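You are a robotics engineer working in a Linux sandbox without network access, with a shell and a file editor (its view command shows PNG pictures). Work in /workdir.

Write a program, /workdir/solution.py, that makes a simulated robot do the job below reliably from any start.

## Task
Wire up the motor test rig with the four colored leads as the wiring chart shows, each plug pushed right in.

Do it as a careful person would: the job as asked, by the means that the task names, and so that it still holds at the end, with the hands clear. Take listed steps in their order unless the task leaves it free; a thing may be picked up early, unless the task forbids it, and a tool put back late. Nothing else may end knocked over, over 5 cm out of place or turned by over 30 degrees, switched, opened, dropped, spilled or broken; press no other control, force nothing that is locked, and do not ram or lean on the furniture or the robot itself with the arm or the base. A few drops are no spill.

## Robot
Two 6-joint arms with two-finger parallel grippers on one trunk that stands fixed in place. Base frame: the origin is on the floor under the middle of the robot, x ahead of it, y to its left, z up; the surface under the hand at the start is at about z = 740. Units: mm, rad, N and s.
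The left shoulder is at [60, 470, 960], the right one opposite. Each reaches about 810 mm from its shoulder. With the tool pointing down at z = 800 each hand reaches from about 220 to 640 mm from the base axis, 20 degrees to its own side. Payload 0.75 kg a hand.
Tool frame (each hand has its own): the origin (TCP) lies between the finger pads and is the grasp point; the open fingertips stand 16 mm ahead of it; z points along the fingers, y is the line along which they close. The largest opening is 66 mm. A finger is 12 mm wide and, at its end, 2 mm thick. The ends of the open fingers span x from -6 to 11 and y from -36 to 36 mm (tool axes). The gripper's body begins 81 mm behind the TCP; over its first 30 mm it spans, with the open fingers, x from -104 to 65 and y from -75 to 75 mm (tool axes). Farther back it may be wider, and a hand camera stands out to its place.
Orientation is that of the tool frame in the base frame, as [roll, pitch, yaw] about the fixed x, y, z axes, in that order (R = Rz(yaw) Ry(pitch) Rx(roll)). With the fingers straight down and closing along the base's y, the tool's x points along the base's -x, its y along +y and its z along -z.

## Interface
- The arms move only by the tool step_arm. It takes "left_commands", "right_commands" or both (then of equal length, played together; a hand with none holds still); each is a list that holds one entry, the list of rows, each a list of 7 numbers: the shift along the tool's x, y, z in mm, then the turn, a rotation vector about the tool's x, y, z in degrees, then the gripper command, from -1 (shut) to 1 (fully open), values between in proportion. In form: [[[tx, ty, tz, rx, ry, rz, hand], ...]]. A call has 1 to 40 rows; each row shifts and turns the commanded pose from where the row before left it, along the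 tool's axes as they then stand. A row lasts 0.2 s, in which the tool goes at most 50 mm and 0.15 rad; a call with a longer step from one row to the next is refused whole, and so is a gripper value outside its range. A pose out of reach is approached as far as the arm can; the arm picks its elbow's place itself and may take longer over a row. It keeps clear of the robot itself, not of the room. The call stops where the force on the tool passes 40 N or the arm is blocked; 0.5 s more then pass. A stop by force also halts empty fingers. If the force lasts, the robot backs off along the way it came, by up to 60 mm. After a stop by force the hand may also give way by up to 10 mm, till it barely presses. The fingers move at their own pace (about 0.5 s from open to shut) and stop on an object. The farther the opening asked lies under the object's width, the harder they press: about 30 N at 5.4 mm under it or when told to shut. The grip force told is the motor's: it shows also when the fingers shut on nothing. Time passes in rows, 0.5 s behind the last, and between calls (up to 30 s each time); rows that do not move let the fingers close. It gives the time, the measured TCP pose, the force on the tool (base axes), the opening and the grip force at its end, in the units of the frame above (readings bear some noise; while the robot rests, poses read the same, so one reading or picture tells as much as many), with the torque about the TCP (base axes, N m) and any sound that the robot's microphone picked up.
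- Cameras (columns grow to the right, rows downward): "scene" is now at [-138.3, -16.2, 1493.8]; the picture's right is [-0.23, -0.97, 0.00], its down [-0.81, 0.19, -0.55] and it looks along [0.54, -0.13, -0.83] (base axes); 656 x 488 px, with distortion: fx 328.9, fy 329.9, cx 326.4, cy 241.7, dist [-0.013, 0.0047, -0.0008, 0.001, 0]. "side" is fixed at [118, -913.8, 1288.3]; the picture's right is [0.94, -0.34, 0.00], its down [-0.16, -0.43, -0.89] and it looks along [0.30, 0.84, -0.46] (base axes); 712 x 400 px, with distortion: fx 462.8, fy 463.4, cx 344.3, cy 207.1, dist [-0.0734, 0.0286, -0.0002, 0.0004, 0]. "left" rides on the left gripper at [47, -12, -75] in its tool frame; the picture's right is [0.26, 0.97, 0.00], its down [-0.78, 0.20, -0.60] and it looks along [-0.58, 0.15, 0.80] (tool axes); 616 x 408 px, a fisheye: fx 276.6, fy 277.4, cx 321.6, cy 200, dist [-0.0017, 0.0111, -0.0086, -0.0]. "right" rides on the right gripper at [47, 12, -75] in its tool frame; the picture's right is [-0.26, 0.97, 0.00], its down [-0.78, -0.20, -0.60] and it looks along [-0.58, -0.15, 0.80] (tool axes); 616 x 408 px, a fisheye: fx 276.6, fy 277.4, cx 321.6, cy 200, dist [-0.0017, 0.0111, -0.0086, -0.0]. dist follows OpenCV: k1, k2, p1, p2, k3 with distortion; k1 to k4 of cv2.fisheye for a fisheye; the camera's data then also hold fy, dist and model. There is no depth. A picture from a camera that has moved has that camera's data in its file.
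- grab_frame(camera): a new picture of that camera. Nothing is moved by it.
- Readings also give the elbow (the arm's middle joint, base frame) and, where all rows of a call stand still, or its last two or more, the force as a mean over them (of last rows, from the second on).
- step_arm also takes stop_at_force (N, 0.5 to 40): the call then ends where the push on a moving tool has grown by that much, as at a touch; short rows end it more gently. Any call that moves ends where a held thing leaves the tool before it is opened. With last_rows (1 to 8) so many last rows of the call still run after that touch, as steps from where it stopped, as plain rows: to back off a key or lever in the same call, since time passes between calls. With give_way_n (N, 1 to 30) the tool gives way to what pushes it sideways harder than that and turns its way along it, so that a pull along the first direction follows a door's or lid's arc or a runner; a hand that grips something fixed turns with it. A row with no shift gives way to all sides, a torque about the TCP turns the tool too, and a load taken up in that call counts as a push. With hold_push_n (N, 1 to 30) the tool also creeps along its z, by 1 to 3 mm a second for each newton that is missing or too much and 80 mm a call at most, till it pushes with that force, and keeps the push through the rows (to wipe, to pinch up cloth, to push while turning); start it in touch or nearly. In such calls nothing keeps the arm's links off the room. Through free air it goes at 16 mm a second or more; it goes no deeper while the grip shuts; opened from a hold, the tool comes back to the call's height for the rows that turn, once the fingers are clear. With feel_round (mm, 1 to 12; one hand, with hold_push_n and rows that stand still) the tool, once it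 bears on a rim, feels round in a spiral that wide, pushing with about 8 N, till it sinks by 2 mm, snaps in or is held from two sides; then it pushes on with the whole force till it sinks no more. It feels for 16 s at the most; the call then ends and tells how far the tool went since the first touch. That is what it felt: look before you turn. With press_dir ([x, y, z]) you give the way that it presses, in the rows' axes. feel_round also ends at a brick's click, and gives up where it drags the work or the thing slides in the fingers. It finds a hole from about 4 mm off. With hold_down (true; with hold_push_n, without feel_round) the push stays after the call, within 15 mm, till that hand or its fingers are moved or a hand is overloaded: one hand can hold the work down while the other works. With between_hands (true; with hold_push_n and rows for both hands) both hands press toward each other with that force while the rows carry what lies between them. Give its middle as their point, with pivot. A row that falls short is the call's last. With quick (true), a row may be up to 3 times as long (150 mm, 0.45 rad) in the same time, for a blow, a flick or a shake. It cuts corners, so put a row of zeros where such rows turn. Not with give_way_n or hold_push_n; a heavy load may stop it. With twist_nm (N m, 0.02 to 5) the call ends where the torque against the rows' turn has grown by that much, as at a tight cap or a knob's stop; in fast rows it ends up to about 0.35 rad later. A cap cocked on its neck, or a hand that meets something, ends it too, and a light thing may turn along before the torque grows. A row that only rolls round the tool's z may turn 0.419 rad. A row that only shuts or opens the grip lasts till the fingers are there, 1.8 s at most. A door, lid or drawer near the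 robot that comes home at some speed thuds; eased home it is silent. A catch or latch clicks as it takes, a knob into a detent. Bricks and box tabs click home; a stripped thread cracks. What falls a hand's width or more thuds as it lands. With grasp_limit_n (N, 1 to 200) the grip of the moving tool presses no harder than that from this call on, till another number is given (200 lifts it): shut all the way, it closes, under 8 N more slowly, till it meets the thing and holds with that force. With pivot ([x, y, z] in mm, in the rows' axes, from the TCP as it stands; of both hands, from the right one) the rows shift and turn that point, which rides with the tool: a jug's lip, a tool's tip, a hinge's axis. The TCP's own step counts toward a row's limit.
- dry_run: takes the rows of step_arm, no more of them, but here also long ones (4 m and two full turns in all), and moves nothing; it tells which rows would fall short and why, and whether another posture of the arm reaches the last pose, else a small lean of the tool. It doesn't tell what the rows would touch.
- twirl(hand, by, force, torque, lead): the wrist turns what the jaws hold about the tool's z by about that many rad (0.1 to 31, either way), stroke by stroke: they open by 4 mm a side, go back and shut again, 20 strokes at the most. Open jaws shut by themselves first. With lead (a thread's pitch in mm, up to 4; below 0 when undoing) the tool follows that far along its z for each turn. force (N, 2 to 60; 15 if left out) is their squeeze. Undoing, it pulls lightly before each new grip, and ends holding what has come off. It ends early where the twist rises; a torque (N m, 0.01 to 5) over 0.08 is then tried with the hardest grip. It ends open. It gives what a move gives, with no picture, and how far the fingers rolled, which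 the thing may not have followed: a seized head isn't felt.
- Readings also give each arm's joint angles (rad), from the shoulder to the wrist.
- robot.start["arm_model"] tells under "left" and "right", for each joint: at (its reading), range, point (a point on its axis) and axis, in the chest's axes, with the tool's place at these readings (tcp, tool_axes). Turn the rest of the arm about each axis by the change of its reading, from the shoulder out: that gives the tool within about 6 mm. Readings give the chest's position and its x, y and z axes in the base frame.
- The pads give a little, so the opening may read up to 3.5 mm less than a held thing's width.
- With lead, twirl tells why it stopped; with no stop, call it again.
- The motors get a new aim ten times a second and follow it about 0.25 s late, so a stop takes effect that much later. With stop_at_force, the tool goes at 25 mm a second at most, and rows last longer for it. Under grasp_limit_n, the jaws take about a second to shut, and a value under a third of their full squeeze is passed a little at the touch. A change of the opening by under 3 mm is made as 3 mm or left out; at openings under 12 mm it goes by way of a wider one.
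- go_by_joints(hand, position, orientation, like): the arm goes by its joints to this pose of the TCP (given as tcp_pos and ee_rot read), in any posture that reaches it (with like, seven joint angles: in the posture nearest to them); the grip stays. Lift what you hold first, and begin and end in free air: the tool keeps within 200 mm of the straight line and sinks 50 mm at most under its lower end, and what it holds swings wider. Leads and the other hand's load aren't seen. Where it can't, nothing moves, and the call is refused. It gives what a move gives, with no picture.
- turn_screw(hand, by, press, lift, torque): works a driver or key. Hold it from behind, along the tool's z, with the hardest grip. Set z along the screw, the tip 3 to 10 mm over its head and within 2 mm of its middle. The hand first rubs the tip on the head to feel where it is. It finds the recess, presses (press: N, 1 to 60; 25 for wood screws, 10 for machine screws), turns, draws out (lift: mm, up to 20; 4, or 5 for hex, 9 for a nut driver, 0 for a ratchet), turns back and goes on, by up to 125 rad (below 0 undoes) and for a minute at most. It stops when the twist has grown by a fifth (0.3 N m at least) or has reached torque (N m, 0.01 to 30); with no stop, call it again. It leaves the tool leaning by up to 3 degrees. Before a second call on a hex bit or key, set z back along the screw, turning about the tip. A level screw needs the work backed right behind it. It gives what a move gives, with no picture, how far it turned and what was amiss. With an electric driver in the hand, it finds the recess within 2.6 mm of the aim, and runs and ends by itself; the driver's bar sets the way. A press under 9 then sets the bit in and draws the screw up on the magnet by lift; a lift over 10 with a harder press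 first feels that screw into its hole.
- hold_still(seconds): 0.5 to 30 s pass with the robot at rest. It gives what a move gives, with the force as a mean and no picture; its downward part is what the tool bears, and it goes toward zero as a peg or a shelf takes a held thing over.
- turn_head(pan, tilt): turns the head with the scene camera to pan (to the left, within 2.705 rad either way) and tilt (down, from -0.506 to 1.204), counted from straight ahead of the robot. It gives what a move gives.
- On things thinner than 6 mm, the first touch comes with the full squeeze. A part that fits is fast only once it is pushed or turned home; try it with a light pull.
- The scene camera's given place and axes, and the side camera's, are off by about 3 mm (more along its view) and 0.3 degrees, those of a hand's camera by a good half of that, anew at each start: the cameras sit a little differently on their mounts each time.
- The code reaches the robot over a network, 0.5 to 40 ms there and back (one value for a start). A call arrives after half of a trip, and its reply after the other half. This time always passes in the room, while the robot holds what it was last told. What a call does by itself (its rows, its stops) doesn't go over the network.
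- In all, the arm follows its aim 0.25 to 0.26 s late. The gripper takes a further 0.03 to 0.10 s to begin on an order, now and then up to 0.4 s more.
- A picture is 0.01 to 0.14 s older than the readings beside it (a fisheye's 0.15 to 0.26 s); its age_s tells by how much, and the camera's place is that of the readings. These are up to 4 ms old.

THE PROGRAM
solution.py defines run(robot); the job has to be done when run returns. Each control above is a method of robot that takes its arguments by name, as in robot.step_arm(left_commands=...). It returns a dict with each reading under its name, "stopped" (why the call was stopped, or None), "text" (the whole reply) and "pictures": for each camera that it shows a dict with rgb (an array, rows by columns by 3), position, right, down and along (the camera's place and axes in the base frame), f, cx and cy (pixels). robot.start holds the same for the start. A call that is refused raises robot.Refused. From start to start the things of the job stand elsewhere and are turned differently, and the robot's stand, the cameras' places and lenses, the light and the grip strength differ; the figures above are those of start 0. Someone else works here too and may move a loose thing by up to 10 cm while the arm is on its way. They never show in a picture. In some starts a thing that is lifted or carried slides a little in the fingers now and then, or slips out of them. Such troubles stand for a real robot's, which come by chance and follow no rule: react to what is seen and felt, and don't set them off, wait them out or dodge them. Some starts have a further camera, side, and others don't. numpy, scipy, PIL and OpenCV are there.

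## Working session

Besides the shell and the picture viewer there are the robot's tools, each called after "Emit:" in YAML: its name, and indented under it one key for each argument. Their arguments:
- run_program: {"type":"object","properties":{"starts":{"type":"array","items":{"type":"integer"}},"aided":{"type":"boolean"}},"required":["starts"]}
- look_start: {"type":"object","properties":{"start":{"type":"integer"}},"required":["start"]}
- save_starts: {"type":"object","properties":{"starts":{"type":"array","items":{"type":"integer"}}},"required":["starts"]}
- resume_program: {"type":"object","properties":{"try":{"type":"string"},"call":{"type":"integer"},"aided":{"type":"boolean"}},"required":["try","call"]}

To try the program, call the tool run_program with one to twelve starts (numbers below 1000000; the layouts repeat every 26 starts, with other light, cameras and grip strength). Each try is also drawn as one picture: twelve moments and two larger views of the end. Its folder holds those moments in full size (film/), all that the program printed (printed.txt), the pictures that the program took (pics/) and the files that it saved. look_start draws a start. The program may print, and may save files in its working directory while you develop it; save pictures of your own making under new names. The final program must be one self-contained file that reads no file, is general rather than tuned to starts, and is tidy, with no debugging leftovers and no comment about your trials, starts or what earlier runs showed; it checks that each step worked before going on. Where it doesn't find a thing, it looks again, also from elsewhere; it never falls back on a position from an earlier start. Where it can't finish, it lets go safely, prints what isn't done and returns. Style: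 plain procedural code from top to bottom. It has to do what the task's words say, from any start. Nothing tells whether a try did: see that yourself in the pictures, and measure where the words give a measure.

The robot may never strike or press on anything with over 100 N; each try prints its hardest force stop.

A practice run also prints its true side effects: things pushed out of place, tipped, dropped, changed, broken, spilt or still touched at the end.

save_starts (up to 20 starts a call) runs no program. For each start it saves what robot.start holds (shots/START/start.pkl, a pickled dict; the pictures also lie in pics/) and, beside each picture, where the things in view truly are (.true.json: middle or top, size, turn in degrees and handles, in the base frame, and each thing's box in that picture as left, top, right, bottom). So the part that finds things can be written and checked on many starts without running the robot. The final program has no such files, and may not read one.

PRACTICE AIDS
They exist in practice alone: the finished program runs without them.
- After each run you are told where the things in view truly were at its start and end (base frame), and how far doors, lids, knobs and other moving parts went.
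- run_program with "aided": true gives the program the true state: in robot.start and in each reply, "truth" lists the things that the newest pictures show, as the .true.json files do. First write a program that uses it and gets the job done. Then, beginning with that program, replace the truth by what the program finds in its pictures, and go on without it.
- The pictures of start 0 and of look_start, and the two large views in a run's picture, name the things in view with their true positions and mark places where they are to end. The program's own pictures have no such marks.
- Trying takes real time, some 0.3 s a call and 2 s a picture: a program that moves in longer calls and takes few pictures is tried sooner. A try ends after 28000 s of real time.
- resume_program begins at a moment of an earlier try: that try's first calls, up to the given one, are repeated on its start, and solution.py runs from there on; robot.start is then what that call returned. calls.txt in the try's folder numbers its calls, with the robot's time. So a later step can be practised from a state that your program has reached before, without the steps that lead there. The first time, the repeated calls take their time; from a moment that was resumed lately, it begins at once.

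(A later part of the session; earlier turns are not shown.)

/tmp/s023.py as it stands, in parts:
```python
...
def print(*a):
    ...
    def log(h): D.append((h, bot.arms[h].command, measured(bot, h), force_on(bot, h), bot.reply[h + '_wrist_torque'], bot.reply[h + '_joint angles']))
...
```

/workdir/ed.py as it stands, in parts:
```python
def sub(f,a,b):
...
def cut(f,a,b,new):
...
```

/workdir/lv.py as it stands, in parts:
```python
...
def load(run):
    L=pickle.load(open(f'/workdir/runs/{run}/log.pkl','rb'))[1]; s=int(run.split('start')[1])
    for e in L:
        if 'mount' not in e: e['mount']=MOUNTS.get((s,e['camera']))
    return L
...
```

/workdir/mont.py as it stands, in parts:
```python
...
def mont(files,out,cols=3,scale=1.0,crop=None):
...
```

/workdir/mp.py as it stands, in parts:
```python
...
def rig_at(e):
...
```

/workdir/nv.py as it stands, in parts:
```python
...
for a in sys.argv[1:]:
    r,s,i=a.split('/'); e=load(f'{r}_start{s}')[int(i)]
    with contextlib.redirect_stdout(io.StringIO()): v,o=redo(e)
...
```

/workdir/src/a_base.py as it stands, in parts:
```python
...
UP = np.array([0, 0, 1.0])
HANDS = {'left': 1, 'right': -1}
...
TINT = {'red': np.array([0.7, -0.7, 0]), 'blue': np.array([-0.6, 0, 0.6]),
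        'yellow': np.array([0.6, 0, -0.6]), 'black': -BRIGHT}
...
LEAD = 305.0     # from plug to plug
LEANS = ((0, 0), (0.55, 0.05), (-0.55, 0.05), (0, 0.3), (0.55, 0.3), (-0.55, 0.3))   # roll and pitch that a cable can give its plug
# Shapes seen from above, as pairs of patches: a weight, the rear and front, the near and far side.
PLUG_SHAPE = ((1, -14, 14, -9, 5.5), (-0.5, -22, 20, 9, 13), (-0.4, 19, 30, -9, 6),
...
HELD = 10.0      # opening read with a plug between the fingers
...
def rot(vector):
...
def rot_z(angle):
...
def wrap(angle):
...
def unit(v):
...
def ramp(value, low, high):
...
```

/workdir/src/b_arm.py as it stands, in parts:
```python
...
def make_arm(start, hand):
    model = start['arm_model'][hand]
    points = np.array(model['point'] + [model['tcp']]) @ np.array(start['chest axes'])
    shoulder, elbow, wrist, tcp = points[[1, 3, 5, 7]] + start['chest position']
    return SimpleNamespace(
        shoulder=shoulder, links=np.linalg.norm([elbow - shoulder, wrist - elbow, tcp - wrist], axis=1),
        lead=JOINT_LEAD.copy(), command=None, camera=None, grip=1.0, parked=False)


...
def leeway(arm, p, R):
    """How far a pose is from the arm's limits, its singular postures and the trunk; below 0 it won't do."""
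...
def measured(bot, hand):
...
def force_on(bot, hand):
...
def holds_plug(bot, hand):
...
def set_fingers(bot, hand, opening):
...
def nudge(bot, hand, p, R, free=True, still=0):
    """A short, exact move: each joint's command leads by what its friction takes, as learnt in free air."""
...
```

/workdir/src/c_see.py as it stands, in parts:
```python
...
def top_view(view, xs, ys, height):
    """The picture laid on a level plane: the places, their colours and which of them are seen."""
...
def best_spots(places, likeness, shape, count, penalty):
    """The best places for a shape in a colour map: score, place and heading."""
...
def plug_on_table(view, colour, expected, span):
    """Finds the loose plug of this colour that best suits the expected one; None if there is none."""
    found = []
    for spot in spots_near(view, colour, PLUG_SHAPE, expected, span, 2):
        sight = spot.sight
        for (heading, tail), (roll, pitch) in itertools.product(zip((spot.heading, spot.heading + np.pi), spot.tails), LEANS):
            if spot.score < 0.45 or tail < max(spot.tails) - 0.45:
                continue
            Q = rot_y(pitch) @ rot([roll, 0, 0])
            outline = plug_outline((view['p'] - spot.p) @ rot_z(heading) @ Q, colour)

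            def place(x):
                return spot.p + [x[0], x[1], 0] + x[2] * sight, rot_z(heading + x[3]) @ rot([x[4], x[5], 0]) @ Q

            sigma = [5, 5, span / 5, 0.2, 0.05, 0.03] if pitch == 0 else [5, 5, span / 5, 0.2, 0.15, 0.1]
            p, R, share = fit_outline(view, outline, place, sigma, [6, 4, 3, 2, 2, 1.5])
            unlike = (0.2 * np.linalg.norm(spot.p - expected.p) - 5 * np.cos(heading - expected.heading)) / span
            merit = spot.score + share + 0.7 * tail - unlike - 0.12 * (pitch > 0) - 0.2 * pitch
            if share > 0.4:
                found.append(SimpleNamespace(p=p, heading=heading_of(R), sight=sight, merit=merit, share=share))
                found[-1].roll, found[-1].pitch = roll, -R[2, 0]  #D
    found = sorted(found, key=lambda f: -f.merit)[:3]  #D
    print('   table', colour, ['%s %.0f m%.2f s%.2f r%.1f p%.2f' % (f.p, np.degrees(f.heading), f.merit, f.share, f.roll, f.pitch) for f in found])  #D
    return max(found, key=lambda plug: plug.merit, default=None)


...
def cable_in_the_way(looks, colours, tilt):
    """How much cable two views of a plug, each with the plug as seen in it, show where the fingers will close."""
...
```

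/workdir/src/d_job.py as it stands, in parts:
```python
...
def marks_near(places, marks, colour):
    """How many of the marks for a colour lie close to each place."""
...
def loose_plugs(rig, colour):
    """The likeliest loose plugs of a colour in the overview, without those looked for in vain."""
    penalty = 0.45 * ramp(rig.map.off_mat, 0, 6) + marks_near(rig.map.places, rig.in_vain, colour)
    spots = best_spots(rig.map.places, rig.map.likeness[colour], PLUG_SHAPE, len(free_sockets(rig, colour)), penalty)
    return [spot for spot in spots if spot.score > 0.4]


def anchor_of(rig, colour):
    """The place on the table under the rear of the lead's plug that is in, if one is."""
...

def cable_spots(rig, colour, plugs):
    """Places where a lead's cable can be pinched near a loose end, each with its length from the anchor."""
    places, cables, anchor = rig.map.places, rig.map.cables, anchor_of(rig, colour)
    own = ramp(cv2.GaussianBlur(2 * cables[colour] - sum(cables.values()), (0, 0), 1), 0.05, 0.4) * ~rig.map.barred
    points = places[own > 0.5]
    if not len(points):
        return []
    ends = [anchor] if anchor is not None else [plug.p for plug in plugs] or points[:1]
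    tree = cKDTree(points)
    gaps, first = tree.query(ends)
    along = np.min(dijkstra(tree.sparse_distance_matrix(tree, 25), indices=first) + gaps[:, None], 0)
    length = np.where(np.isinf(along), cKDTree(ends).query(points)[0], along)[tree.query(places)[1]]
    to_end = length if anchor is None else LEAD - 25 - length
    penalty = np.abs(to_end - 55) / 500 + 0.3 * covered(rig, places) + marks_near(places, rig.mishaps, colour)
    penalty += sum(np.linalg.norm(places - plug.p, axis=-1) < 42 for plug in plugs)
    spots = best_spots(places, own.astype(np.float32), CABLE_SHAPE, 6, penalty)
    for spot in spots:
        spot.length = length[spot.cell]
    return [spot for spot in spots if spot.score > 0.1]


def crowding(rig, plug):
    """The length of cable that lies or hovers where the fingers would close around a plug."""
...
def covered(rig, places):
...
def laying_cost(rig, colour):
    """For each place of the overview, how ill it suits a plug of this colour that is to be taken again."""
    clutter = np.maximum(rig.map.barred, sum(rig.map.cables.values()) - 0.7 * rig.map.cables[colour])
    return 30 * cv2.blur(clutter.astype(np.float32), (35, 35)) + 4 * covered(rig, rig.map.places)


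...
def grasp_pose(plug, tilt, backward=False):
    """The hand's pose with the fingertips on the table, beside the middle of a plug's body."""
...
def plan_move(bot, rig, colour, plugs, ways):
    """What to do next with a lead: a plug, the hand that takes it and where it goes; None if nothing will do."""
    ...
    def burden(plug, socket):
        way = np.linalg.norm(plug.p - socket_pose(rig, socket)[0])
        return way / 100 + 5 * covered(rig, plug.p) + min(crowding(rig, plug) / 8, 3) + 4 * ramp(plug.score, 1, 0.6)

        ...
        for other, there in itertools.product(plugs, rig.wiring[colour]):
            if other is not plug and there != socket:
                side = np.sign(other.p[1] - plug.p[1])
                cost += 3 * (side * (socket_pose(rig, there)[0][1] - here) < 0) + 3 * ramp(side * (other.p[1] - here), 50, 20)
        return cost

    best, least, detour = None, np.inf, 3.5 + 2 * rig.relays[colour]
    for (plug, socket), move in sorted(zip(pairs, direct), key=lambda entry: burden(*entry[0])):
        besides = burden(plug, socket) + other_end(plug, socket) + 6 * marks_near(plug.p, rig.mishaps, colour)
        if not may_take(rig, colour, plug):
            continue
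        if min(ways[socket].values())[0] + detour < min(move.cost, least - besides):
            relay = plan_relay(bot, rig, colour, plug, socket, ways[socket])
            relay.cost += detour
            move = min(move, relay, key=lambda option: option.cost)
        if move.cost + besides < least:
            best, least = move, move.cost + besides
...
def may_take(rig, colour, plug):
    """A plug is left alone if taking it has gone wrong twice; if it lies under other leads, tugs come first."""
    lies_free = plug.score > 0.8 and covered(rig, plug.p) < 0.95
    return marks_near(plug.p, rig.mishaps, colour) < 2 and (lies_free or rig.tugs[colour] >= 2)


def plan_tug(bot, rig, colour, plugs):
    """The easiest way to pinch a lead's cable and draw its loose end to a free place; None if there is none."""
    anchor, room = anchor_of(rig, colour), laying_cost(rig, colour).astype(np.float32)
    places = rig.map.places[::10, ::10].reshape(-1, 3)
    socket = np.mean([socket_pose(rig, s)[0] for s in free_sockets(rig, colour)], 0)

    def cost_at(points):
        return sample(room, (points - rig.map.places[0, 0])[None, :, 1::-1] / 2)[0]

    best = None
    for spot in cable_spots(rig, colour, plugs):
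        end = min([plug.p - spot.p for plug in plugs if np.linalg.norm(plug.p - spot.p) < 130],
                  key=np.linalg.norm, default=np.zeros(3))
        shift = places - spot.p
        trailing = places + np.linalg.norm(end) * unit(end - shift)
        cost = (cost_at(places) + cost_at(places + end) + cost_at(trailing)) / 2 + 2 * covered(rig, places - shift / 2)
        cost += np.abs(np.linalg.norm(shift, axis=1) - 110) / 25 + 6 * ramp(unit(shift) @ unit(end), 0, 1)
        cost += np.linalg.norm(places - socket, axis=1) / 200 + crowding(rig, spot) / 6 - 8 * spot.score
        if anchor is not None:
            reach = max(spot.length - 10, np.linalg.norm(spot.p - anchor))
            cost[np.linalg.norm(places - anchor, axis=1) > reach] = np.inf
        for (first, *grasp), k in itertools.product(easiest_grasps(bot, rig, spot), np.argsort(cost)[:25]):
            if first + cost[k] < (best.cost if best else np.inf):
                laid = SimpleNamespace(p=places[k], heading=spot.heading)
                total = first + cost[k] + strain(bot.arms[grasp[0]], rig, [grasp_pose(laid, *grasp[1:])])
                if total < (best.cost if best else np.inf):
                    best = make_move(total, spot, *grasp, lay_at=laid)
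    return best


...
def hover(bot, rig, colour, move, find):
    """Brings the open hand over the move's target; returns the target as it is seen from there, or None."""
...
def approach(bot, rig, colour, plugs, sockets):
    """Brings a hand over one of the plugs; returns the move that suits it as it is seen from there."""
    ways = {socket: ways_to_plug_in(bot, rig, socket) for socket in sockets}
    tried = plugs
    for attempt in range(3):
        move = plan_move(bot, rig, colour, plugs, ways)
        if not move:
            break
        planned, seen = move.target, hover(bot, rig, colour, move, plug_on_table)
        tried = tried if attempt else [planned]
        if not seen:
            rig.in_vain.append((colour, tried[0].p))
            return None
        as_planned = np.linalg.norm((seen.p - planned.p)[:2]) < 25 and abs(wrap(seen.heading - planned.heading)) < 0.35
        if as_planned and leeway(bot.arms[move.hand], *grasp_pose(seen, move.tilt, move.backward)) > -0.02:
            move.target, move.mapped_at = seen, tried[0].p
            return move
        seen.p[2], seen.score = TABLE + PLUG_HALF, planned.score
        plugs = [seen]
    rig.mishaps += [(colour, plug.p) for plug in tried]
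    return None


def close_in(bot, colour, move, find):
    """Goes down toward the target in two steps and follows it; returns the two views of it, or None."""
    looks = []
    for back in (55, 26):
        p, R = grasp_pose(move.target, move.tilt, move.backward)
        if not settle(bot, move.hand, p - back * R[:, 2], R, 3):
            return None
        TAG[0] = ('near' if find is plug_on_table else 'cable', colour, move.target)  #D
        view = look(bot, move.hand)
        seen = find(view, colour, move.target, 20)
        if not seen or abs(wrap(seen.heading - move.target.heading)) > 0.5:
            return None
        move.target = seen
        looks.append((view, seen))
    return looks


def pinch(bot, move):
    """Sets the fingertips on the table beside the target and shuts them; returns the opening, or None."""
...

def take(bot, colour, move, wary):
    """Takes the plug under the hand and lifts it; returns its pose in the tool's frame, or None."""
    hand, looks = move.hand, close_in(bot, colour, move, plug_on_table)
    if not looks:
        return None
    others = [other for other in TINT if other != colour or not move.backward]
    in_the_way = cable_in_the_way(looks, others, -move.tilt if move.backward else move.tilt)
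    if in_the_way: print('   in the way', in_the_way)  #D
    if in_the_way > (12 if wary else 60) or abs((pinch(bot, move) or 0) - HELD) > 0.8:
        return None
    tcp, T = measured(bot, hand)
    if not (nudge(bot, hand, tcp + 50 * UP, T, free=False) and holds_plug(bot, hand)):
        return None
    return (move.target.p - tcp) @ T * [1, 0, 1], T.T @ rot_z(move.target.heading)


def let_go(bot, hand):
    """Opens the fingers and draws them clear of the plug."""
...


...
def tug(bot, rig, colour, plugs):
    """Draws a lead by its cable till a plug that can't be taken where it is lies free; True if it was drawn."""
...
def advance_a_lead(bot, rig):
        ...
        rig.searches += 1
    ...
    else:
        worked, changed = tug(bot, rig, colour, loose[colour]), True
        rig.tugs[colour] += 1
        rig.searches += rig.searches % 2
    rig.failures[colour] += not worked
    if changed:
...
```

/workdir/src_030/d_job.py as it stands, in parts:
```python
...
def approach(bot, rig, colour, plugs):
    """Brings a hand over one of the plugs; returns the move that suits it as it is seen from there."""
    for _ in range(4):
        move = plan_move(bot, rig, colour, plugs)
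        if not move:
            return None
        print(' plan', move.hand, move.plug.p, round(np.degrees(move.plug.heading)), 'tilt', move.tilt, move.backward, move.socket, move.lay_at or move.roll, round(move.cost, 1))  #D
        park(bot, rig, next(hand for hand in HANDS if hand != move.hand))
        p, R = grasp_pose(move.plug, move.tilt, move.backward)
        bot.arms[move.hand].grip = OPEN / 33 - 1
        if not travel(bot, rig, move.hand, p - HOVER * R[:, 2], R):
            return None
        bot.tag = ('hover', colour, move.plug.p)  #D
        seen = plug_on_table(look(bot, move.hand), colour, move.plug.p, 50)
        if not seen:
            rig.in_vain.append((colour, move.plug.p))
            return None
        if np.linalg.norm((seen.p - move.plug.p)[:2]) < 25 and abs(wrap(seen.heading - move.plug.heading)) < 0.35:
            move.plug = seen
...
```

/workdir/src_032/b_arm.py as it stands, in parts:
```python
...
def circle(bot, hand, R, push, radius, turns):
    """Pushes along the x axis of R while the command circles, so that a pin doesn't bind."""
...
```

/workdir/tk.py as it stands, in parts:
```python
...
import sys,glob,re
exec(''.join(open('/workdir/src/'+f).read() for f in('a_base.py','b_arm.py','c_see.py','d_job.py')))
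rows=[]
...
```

```bash
cd /workdir && python - <<'E'
from ed import *
f='d_job.py'
sub(f,'''    return [spot for spot in spots if spot.score > 0.4]
''','''    for spot in spots:
        spot.mapped_at, spot.crowding = spot.p, crowding(rig, spot)
    return [spot for spot in spots if spot.score > 0.4]
''')
sub(f,"min(crowding(rig, plug) / 8, 3)","min(plug.crowding / 8, 3)")
sub(f,"6 * marks_near(plug.p, rig.mishaps, colour)","6 * marks_near(plug.mapped_at, rig.mishaps, colour)")
sub(f,'''    lies_free = plug.score > 0.8 and covered(rig, plug.p) < 0.95
    return marks_near(plug.p, rig.mishaps, colour) < 2''','''    lies_free = plug.score > SURE and covered(rig, plug.mapped_at) < 0.95
    return marks_near(plug.mapped_at, rig.mishaps, colour) < 2''')
cut(f,"    tried = plugs\n","\n\ndef close_in",'''    for _ in range(4):
        move = plan_move(bot, rig, colour, plugs, ways)
        if not move:
            break
        plug, seen = move.target, hover(bot, rig, colour, move, plug_on_table)
        if not seen:
            rig.in_vain.append((colour, plug.mapped_at))
            return None
        as_planned = np.linalg.norm((seen.p - plug.p)[:2]) < 25 and abs(wrap(seen.heading - plug.heading)) < 0.35
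        if as_planned and leeway(bot.arms[move.hand], *grasp_pose(seen, move.tilt, move.backward)) > -0.02:
            move.target, move.mapped_at = seen, plug.mapped_at
            return move
        plug.p, plug.heading = np.r_[seen.p[:2], plug.p[2]], seen.heading
    rig.mishaps += [(colour, plug.mapped_at) for plug in plugs]
    return None
''')
cut(f,"    to_end = length if anchor is None","    spots = best_spots(places, own",'''    penalty = 0.3 * covered(rig, places) + marks_near(places, rig.mishaps, colour)
    for plug in plugs:
        apart = np.linalg.norm(places - plug.p, axis=-1)
        penalty += apart < 42
        if anchor is not None and plug.score > SURE:
            on_tail = (apart < 95) & ((plug.p - places) @ rot_z(plug.heading)[:, 0] > 0.8 * apart)
            length = np.where(on_tail, SLACK - apart, np.minimum(length, SLACK - np.maximum(apart, 110)))
    to_end = length if anchor is None else SLACK - length
    penalty += np.abs(to_end - 55) / 400 + 0.4 * near_anchor(rig, colour, places)
''')
sub(f,'''def cable_spots(''','''def near_anchor(rig, colour, places):
    """How surely, from 0 to 1, places on the table lie where the lead comes down from its plug that is in."""
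    anchor = anchor_of(rig, colour)
    return 0 if anchor is None else ramp(np.linalg.norm(places - anchor, axis=-1), 110, 60)


def cable_spots(''')
sub(f,'''    return 30 * cv2.blur(clutter.astype(np.float32), (35, 35)) + 4 * covered(rig, rig.map.places)''',
'''    overhung = covered(rig, rig.map.places) + near_anchor(rig, colour, rig.map.places)
    return 30 * cv2.blur(clutter.astype(np.float32), (35, 35)) + 4 * overhung''')
sub(f,'''        end = min([plug.p - spot.p for plug in plugs if np.linalg.norm(plug.p - spot.p) < 130],
                  key=np.linalg.norm, default=np.zeros(3))
''','''        ends = [plug.p - spot.p for plug in plugs if plug.score > SURE or np.linalg.norm(plug.p - spot.p) < 130]
        end = min(ends, key=np.linalg.norm, default=np.zeros(3))
''')
sub(f,'''        worked, changed = tug(bot, rig, colour, loose[colour]), True
        rig.tugs[colour] += 1
        rig.searches += rig.searches % 2
''','''        worked = tug(bot, rig, colour, loose[colour])
        rig.tugs[colour] += 1
        rig.searches += rig.searches % 2
        changed = worked or rig.tugs[colour] % 3 == 0
''')
cut(f,"def take(bot, colour","def let_go",'''def square_up(bot, move):
    """Grips a plug that stands on an edge afresh with the hand rolled, so that it turns flat to the fingers."""
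    hand, middle, (p, R) = move.hand, move.target.p, measured(bot, move.hand)
    for roll in (0.33, -0.33):
        if not HELD + 2 < bot.reply[hand + '_opening'] < HELD + 5:
            break
        turn = rot(roll * rot_z(move.target.heading)[:, 0])
        pose = middle + turn @ (p - middle) + 1.5 * UP, turn @ R
        if not (leeway(bot.arms[hand], *pose) > -0.02 and set_fingers(bot, hand, 18)):
            continue
        if all(nudge(bot, hand, pose[0] + height * UP, pose[1], free=height > 0) for height in (4, 2, 0)):
            set_fingers(bot, hand, 0)
        print('   square', roll, bot.reply[hand + '_opening'], measured(bot, hand)[0] - pose[0], force_on(bot, hand))  #D


def take(bot, colour, move, wary):
    """Takes the plug under the hand and lifts it; returns its pose in the tool's frame, or None."""
    hand, looks = move.hand, close_in(bot, colour, move, plug_on_table)
    if not looks:
        return None
    others = [other for other in TINT if other != colour or not move.backward]
    in_the_way = cable_in_the_way(looks, others, -move.tilt if move.backward else move.tilt)
    if in_the_way: print('   in the way', in_the_way)  #D
    if in_the_way > (12 if wary else 60) or not pinch(bot, move):
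        return None
    square_up(bot, move)
    tcp, T = measured(bot, hand)
    if abs(bot.reply[hand + '_opening'] - HELD) > 0.8:
        return None
    if not (nudge(bot, hand, tcp + 50 * UP, T, free=False) and holds_plug(bot, hand)):
        return None
    along = T.T @ rot_z(move.target.heading)[:, 0]
    return (move.target.p - tcp) @ T * [1, 0, 1], np.array([along, np.cross([0, 0, -1], along), ...])


''')
sub('a_base.py',"LEANS = ((0, 0), (0.55, 0.05), (-0.55, 0.05), (0, 0.3), (0.55, 0.3), (-0.55, 0.3))   # roll and pitch that a cable can give its plug\n",
'''SLACK = 280.0    # from the table under a plug that is in to the other plug
SURE = 0.8       # the score from which a shape in the overview is taken to be a plug
# The roll and pitch that its cable can give a loose plug.
LEANS = ((0, 0), (0.55, 0.05), (-0.55, 0.05), (0, 0.3), (0.55, 0.3), (-0.55, 0.3))
''')
E
grep -n "held\[1\]" src/*.py | cut -c1-170
```

```text
src/c_see.py:405:        R = T @ held[1] @ rot_y(pitch)
src/d_job.py:563:    return (p - job.hole) @ job.axes + T @ (job.held[0] + job.held[1] @ PIN_TIP) @ job.R
src/d_job.py:569:    T = lean @ rot_y(-0.03) @ rot([job.roll, 0, 0]) @ job.held[1].T
src/d_job.py:570:    return [depth / 2, *aside] + lean[:, 0] * depth / 2 - T @ (job.held[0] + job.held[1] @ PIN_TIP), T
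src/d_job.py:585:    plug = tcp + T @ job.held[0], T @ job.held[1]
src/d_job.py:590:    print('   socket moved', moved, round(share, 2), 'tip', job.held[0] + job.held[1] @ PIN_TIP, round(plug_share, 2), 'at', pin_place(bot, job))  #D
```

```bash
cd /workdir && python - <<'E'
from ed import *
f='d_job.py'
cut(f,"def square_up(","def take(bot",'''def square_up(bot, move):
    """Grips a plug that stands on an edge afresh with the hand rolled, so that it turns flat; returns its axes."""
    hand, middle, (p, R) = move.hand, move.target.p, measured(bot, move.hand)
    axes = level = rot_z(move.target.heading)
    for roll in (0.33, -0.33):
        turn = rot(roll * level[:, 0])
        q, Q = middle + turn @ (p - middle) + 1.5 * UP, turn @ R
        if HELD + 2 < bot.reply[hand + '_opening'] < HELD + 5 and leeway(bot.arms[hand], q, Q) > -0.02:
            axes = turn @ level
            if set_fingers(bot, hand, 18) and all(nudge(bot, hand, q + h * UP, Q, free=h > 0) for h in (5, 3, 0)):
                set_fingers(bot, hand, 0)
            print('   square', roll, bot.reply[hand + '_opening'], measured(bot, hand)[0] - q, force_on(bot, hand))  #D
    return axes


''')
cut(f,"    square_up(bot, move)\n","\n\ndef let_go",'''    axes = square_up(bot, move)
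    tcp, T = measured(bot, hand)
    if abs(bot.reply[hand + '_opening'] - HELD) > 0.8:
        return None
    if not (nudge(bot, hand, tcp + 50 * UP, T, free=False) and holds_plug(bot, hand)):
        return None
    return (move.target.p - tcp) @ T * [1, 0, 1], T.T @ axes
''')
sub('c_see.py','''        sight = spot.sight
        for (heading, tail), (roll, pitch) in itertools.product(zip((spot.heading, spot.heading + np.pi), spot.tails), LEANS):
''','''        sight, ways = spot.sight, zip((spot.heading, spot.heading + np.pi), spot.tails)
        for (heading, tail), (roll, pitch) in itertools.product(ways, LEANS):
''')
E
python build.py && cat mp.py | head -40 && timeout 550 python pt.py 040 27 30
```

```text
from lv import *
import lv
_p=print
W={'red':[SOCKETS[1],SOCKETS[2]],'black':[SOCKETS[0],SOCKETS[3]],'yellow':[SOCKETS[4],SOCKETS[7]],'blue':[SOCKETS[5],SOCKETS[6]]}
def rig_at(e):
    v=view_of(e); rig=SimpleNamespace(boxes={n:box_from_above(v,n,e['tag'][1].get(n))[:2] for n in BOXES},filled=list(e['tag'][2]),wiring=W,in_vain=[],mishaps=[],holds={},seen={},relays=Counter(),tugs=Counter(),failures=Counter())
    rig.map=map_table(v,rig); rig.view=v; return rig
def paint(rig):
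    L=rig.map.cables; im=np.full(L['red'].shape+(3,),40.)
    for c,k in dict(red=(255,0,0),blue=(0,90,255),yellow=(255,230,0),black=(255,255,255)).items(): im+=L[c][...,None]*k
    im[rig.map.off_mat>0]+=(0,30,0)
    return np.ascontiguousarray(im.clip(0,255).astype(np.uint8)[::-1,::-1])
if __name__=='__main__':
    ims=[]
    for a in sys.argv[2:]:
        s,i=a.split('/'); rig=rig_at(load(f'{sys.argv[1]}_start{s}')[int(i)]); im=paint(rig); cv2.putText(im,a,(3,14),0,.5,(0,255,0),1); ims.append(im)
    mont(ims,'/workdir/v/a.png',3)
040_start27 red 114 not taken | left [380. 64. 745.5] -60 tilt 0.45 False | table red ['[389.8 65.7 744.3] -62 m2.57 s0.65'] | in the way 34
040_start27 red 987 tug False | right [322. -222. 745.5] -100 tilt 0 False | . -222. 745.5] -90 s0.00', '[332. -222. 745.5] -100 s-0.06'] | 
040_start27 red 1003 tug False | right [322. -222. 745.5] -100 tilt 0 False |  -222. 745.5] -150 s0.00', '[317. -213. 745.5] -180 s-0.06'] | 
040_start30 yellow 383 not taken | right [364. 112. 745.5] 20 tilt 0.55 False | table yellow ['[350.1 114.2 749.2] 19 m2.89 s1.00'] | in the way 16
040_start30 black 863 not taken | left [292. -62. 745.5] -110 tilt 0.55 False | table black ['[286.6 -39. 751.6] -115 m2.68 s0.65'] | grip 0.0 
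040_start30 black 898 not taken | left [288. -66. 745.5] -120 tilt 0.55 False | table black ['[281.6 -59.3 741.1] -121 m2.66 s0.64'] | grip 13.1
040_start30 black 967 not taken | left [328. 48. 745.5] -100 tilt 0.4 False | table black ['[318.5 49.3 741.8] -100 m2.52 s0.45'] | in the way 12 grip 13.6
040_start30 black 1000 not taken | left [324. 44. 745.5] -100 tilt 0.4 False | table black ['[317.5 61.7 751.3] -103 m2.69 s0.64'] | in the way 36
040_start30 black 1018 tug False | left [398. 242. 745.5] -10 tilt 0.25 False | [388. 229. 745.5] -30 s0.91', '[415. 215. 745.5] -30 s0.52'] | grip 0.0 
040_start30 black 1045 not taken | left [326. 48. 745.5] -100 tilt 0.4 False | table black ['[318.7 57.3 744.8] -105 m2.53 s0.49'] | in the way 32 grip 13.7
040_start30 black 1078 not taken | left [326. 50. 745.5] -100 tilt 0.4 False | table black ['[317.2 58.8 746.6] -108 m2.53 s0.49'] | in the way 55 grip 14.0
040_start30 black 1112 tug False | left [396. 246. 745.5] -10 tilt 0.25 False | [389. 232. 745.5] -30 s0.92', '[416. 218. 745.5] -30 s0.52'] | grip 0.0 
040_start30 black 1138 not taken | left [324. 56. 745.5] -100 tilt 0.4 False | table black ['[317.4 70.6 751.9] -104 m2.65 s0.64'] | in the way 67
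040_start30 black 1157 not taken | left [324. 56. 745.5] -100 tilt 0.4 False | table black ['[317.4 72.3 753.2] -104 m2.64 s0.60'] | in the way 58 grip 13.8
040_start30 black 1192 tug False | left [402. 248. 745.5] -10 tilt 0.25 False | [393. 235. 745.5] -30 s0.91', '[419. 220. 745.5] -30 s0.53'] | grip 0.0 
040_start32 red 328 tug False | right [406. -76. 745.5] -70 tilt 0.12 False | 401. -79. 745.5] -70 s0.94', '[412. -108. 745.5] -70 s0.48'] | grip 0.6 
040_start32 red 357 tug False | right [404. -74. 745.5] -70 tilt 0.12 False | 399. -78. 745.5] -70 s0.93', '[409. -107. 745.5] -70 s0.51'] | grip 0.6 
040_start33 black 765 not taken | right [374. -60. 745.5] -60 tilt 0.35 False | table black ['[364.6 -52.5 755.2] -59 m2.74 s0.64'] | grip 14.1
040_start33 black 800 not taken | right [376. -60. 745.5] -60 tilt 0.35 False | table black ['[364.6 -50.2 757.1] -62 m2.85 s0.75'] | grip 13.9
040_start33 black 864 not taken | left [322. 36. 745.5] -70 tilt 0.35 False | table black ['[322.4 45.9 750.5] -63 m2.70 s0.57'] | grip 13.4
040_start33 black 895 not taken | left [320. 36. 745.5] -70 tilt 0.35 False | table black [] | 
040_start33 black 948 not taken | left [300. 122. 745.5] -80 tilt 0.45 False | table black ['[295.4 142.7 765.2] -69 m2.56 s0.46'] | grip 2.0 
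040_start38 red 94 not taken | right [456. -98. 745.5] -20 tilt 0.25 False | table red ['[445.1 -95.1 746.1] -19 m2.97 s0.76'] | in the way 110
040_start38 red 111 not taken | right [456. -98. 745.5] -20 tilt 0.25 False | table red ['[445.7 -95.3 745.5] -20 m2.99 s0.78'] | in the way 104
040_start38 red 162 not taken | left [458. -28. 745.5] -40 tilt 0.55 False | table red ['[457. -30.4 741.2] -31 m2.62 s0.78'] | in the way 68
040_start38 red 179 not taken | left [458. -28. 745.5] -40 tilt 0.55 False | table red ['[455.4 -30.6 742.5] -31 m2.71 s0.75'] | in the way 89
040_start38 black 990 not taken | right [308. 42. 745.5] 20 tilt 0.45 False | table black ['[294.8 42. 749.2] 28 m2.62 s0.58'] | grip 14.0
040_start38 black 1023 not taken | right [306. 44. 745.5] 30 tilt 0.45 False | table black ['[294.8 43. 749.3] 28 m2.63 s0.56'] | grip 13.8
040_start45 red 345 not taken | left [458. 242. 745.5] 0 tilt 0.55 False | table red ['[450.7 240.4 745.] -4 m3.01 s0.93'] | in the way 40
040_start45 red 359 not taken | left [458. 242. 745.5] 0 tilt 0.55 False | table red ['[449.9 240.2 745.9] -4 m3.05 s0.98'] | in the way 15
040_start45 red 408 not taken | left [484. 258. 745.5] 20 tilt 0.55 False | table red ['[477.5 254.1 746.7] 14 m3.06 s1.00'] | in the way 101
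040_start45 red 423 not taken | left [484. 258. 745.5] 20 tilt 0.55 False | table red ['[477.6 254.3 746.5] 14 m3.00 s0.95'] | in the way 92
040_start47 black 777 not taken | right [366. 92. 745.5] 60 tilt 0.45 False | table black ['[356.9 84.6 758.8] 63 m2.67 s0.58'] | in the way 31
040_start47 black 794 not taken | right [366. 92. 745.5] 60 tilt 0.45 False | table black ['[355.3 81.9 759.6] 64 m2.79 s0.65'] | in the way 30
040_start49 black 598 not taken | left [306. 100. 745.5] -130 tilt 0.45 False | table black ['[315.1 112.9 759.] -130 m2.58 s0.51'] | grip 0.0 
27: 0/0:red l(392,-40,10)IN+c4 11s | 11/1:red l(380,64,-59)IN+c9 3s | 15/1:red NONE 3s | 16/1:red NONE 3s | 20/1:red NONE 3s | 21/1:red NONE 3s | 22/1:red NONE 3s | 26/1:red NONE 3s | 27/1:red NONE 3s | 28/1:red NONE 3s | 32/1:red NONE 3s | 33/1:red NONE 3s | 42/2:red NONE 4s | 51/3:red NONE 3s | 52/3:red NONE 3s | 56/3:red NONE 3s | 65/4:red NONE 3s | 74/5:red NONE 3s | 78/5:red NONE 3s | 87/6:red NONE 3s | 91/6:red NONE 2s | 100/7:redTUG lb(382,80,-150)>(330,220,-150)c10 1s | 102/7:redTUG lb(372,72,-140)>(310,220,-140)c11 1s | 103/7:redTUG lb(382,80,-150)>(330,220,-150)c11 1s | 104/7:redTUG lb(382,80,-150)>(330,220,-150)c11 1s
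30: 0/0:blu r(444,-226,20)M1c6 11s | 9/1:blu r(408,-142,20)OUT Bc3 2s | 18/2:red l(410,60,-10)+c2 3s | 27/3:red l(390,-26,-29)IN+c2 3s | 36/4:yel r(364,112,20)M2c4 2s | 40/4:yel r(364,112,20)M2c4 2s | 44/4:yel r(302,-90,-29)M2c1 1s | 53/5:yel r(266,-126,119)OUT Ac4 2s | 66/6:bla r(374,-324,29)>(290,48,29)c6 2s | 70/6:bla l(298,44,40)-c2 0s | 79/7:bla l(292,-62,-110)>(386,-72,-29)c8 2s | 83/7:bla l(288,-66,-119)>(386,-72,-29)c8 3s | 87/7:bla l(286,-70,-119)>(386,-72,-29)c8 2s | 91/7:bla l(328,48,-100)>(362,-72,-29)c9 3s | 95/7:bla l(324,44,-100)>(362,-72,-29)c9 3s | 99/7:bla l(324,44,-100)>(362,-72,-29)c9 3s | 103/7:bla l(326,48,-100)>(362,-72,-29)c9 4s | 107/7:bla l(326,50,-100)>(362,-72,-29)c9 4s | 111/7:bla l(322,50,-100)>(362,-72,-29)c9 4s | 115/7:bla l(324,56,-100)>(362,-72,-29)c9 4s | 119/7:bla l(324,56,-100)>(362,-72,-29)c9 4s | 123/7:bla l(324,54,-100)>(362,-72,-29)c9 4s
```

```bash
cd /workdir && cat > tg.py <<'E'
"forced tug plans drawn: python tg.py RUN/S/i/colour .."
from mp import *
import io, contextlib, multiprocessing as mpr
def one(a):
    r,s,i,c=a.split('/'); run=f'{r}_start{s}'; L=load(run); model=pickle.load(open(f'runs/{run}/log.pkl','rb'))[0]
    st={'arm_model':model,'chest axes':np.eye(3),'chest position':np.array(L[0]['reply']['chest position'])}
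    bot=SimpleNamespace(arms={h:make_arm(st,h) for h in HANDS})
    with contextlib.redirect_stdout(io.StringIO()):
        rig=rig_at(L[int(i)]); plugs=loose_plugs(rig,c); m=plan_tug(bot,rig,c,plugs); spots=cable_spots(rig,c,plugs)
    _,col,_=top_view(rig.view,np.arange(170,640,2.0),np.arange(-600,600,2.0),745.5)
    im=np.ascontiguousarray(col.astype(np.uint8)[::-1,::-1]); im=cv2.resize(im,None,fx=1.6,fy=1.6,interpolation=cv2.INTER_CUBIC)
    px=lambda p:(int((598-p[1])/2*1.6),int((638-p[0])/2*1.6))
    for q in plugs: cv2.circle(im,px(q.p),14,(255,255,255),1)
    for q in spots: cv2.circle(im,px(q.p),3,(255,0,255),1)
    if m: cv2.arrowedLine(im,px(m.target.p),px(m.lay_at.p),(255,0,255),1)
    im=np.ascontiguousarray(im[60:,170:-170]); cv2.putText(im,a+(' %s c%.1f L%d'%(m.hand,m.cost,m.target.length) if m else ' none'),(3,14),0,.5,(0,0,0),1); return im
with mpr.Pool(2) as P: mont(P.map(one,sys.argv[1:]),'/workdir/v/a.png',3)
E
python - <<'E'
import sys; sys.argv=['x']
from lv import *
for s in (32,33,38,45,47):
    L=load(f'040_start{s}'); print(s,[(i-1,e['tag'][1]) for i,e in enumerate(L) if e['tag'][0]=='cable' and L[i-1]['tag'][0]=='survey'])
E
```

```text
32 [(33, 'red'), (37, 'red')]
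33 [(71, 'black'), (83, 'black'), (95, 'black')]
38 [(17, 'red'), (29, 'red'), (52, 'blue'), (89, 'black'), (118, 'black'), (122, 'black')]
45 [(36, 'red'), (48, 'red')]
47 [(83, 'black')]
```

```bash
cd /workdir && python tg.py 040/27/16/red 040/27/21/red 040/27/28/red 040/27/33/red 040/30/99/black 040/30/111/black 040/32/33/red 040/33/71/black 040/33/95/black 040/38/17/red 040/38/118/black 040/45/36/red
```

```text
(no output)
```

View /workdir/v/a.png

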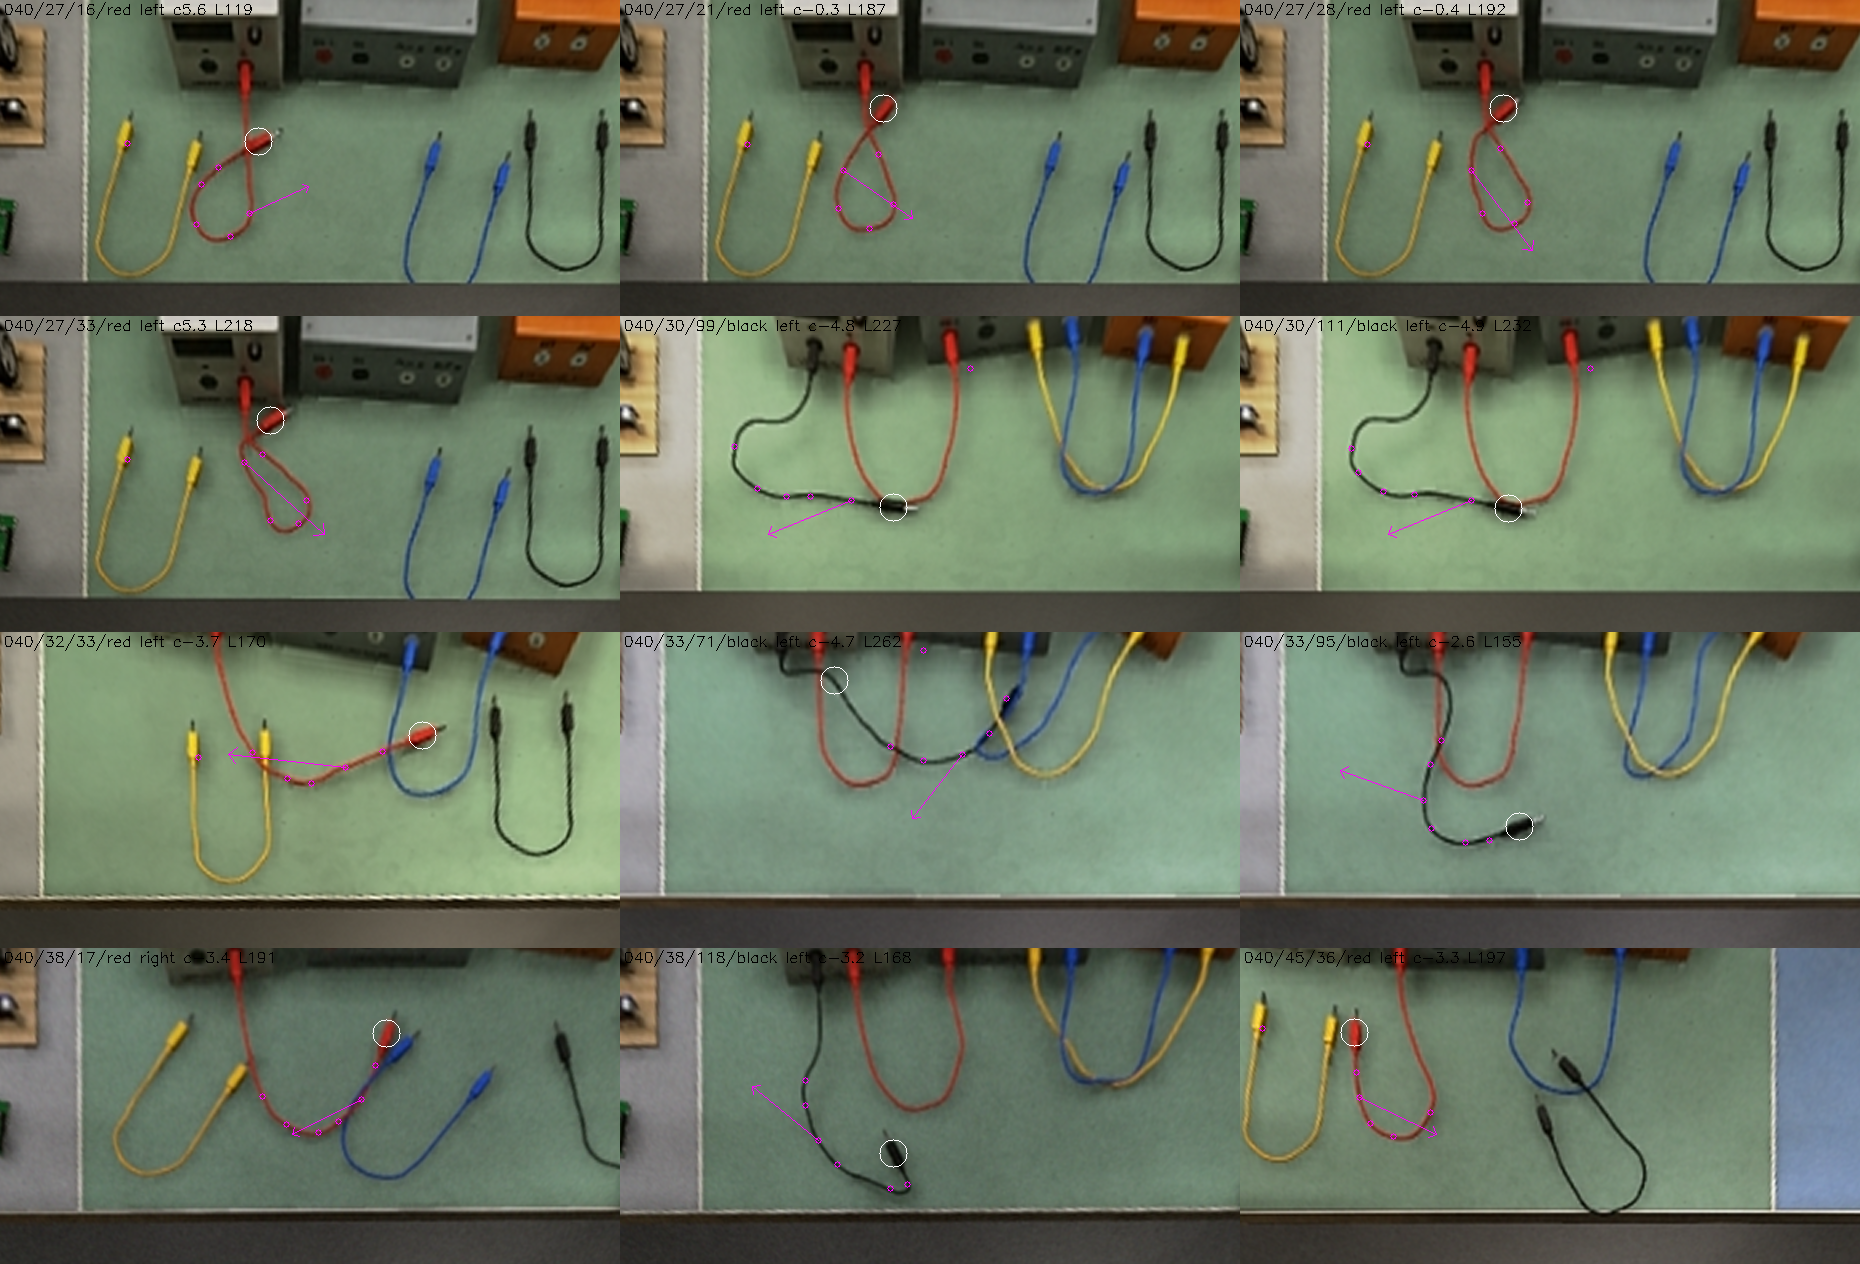

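```bash
cd /workdir && python - <<'E'
from ed import *
f='d_job.py'
sub(f,"np.abs(to_end - 55) / 400","np.abs(to_end - 55) / 300")
sub(f,'''        cost += np.abs(np.linalg.norm(shift, axis=1) - 110) / 25 + 6 * ramp(unit(shift) @ unit(end), 0, 1)
''','''        pushed = ramp(unit(shift) @ unit(end), 0, 1) * ramp(np.linalg.norm(end), 35, 100)
        cost += np.abs(np.linalg.norm(shift, axis=1) - 110) / 25 + 6 * pushed
''')
E
python build.py && python tg.py 040/27/16/red 040/27/21/red 040/27/28/red 040/30/99/black 040/32/33/red 040/38/17/red 040/45/36/red 040/45/48/red 040/47/83/black
```

```text
(no output)
```

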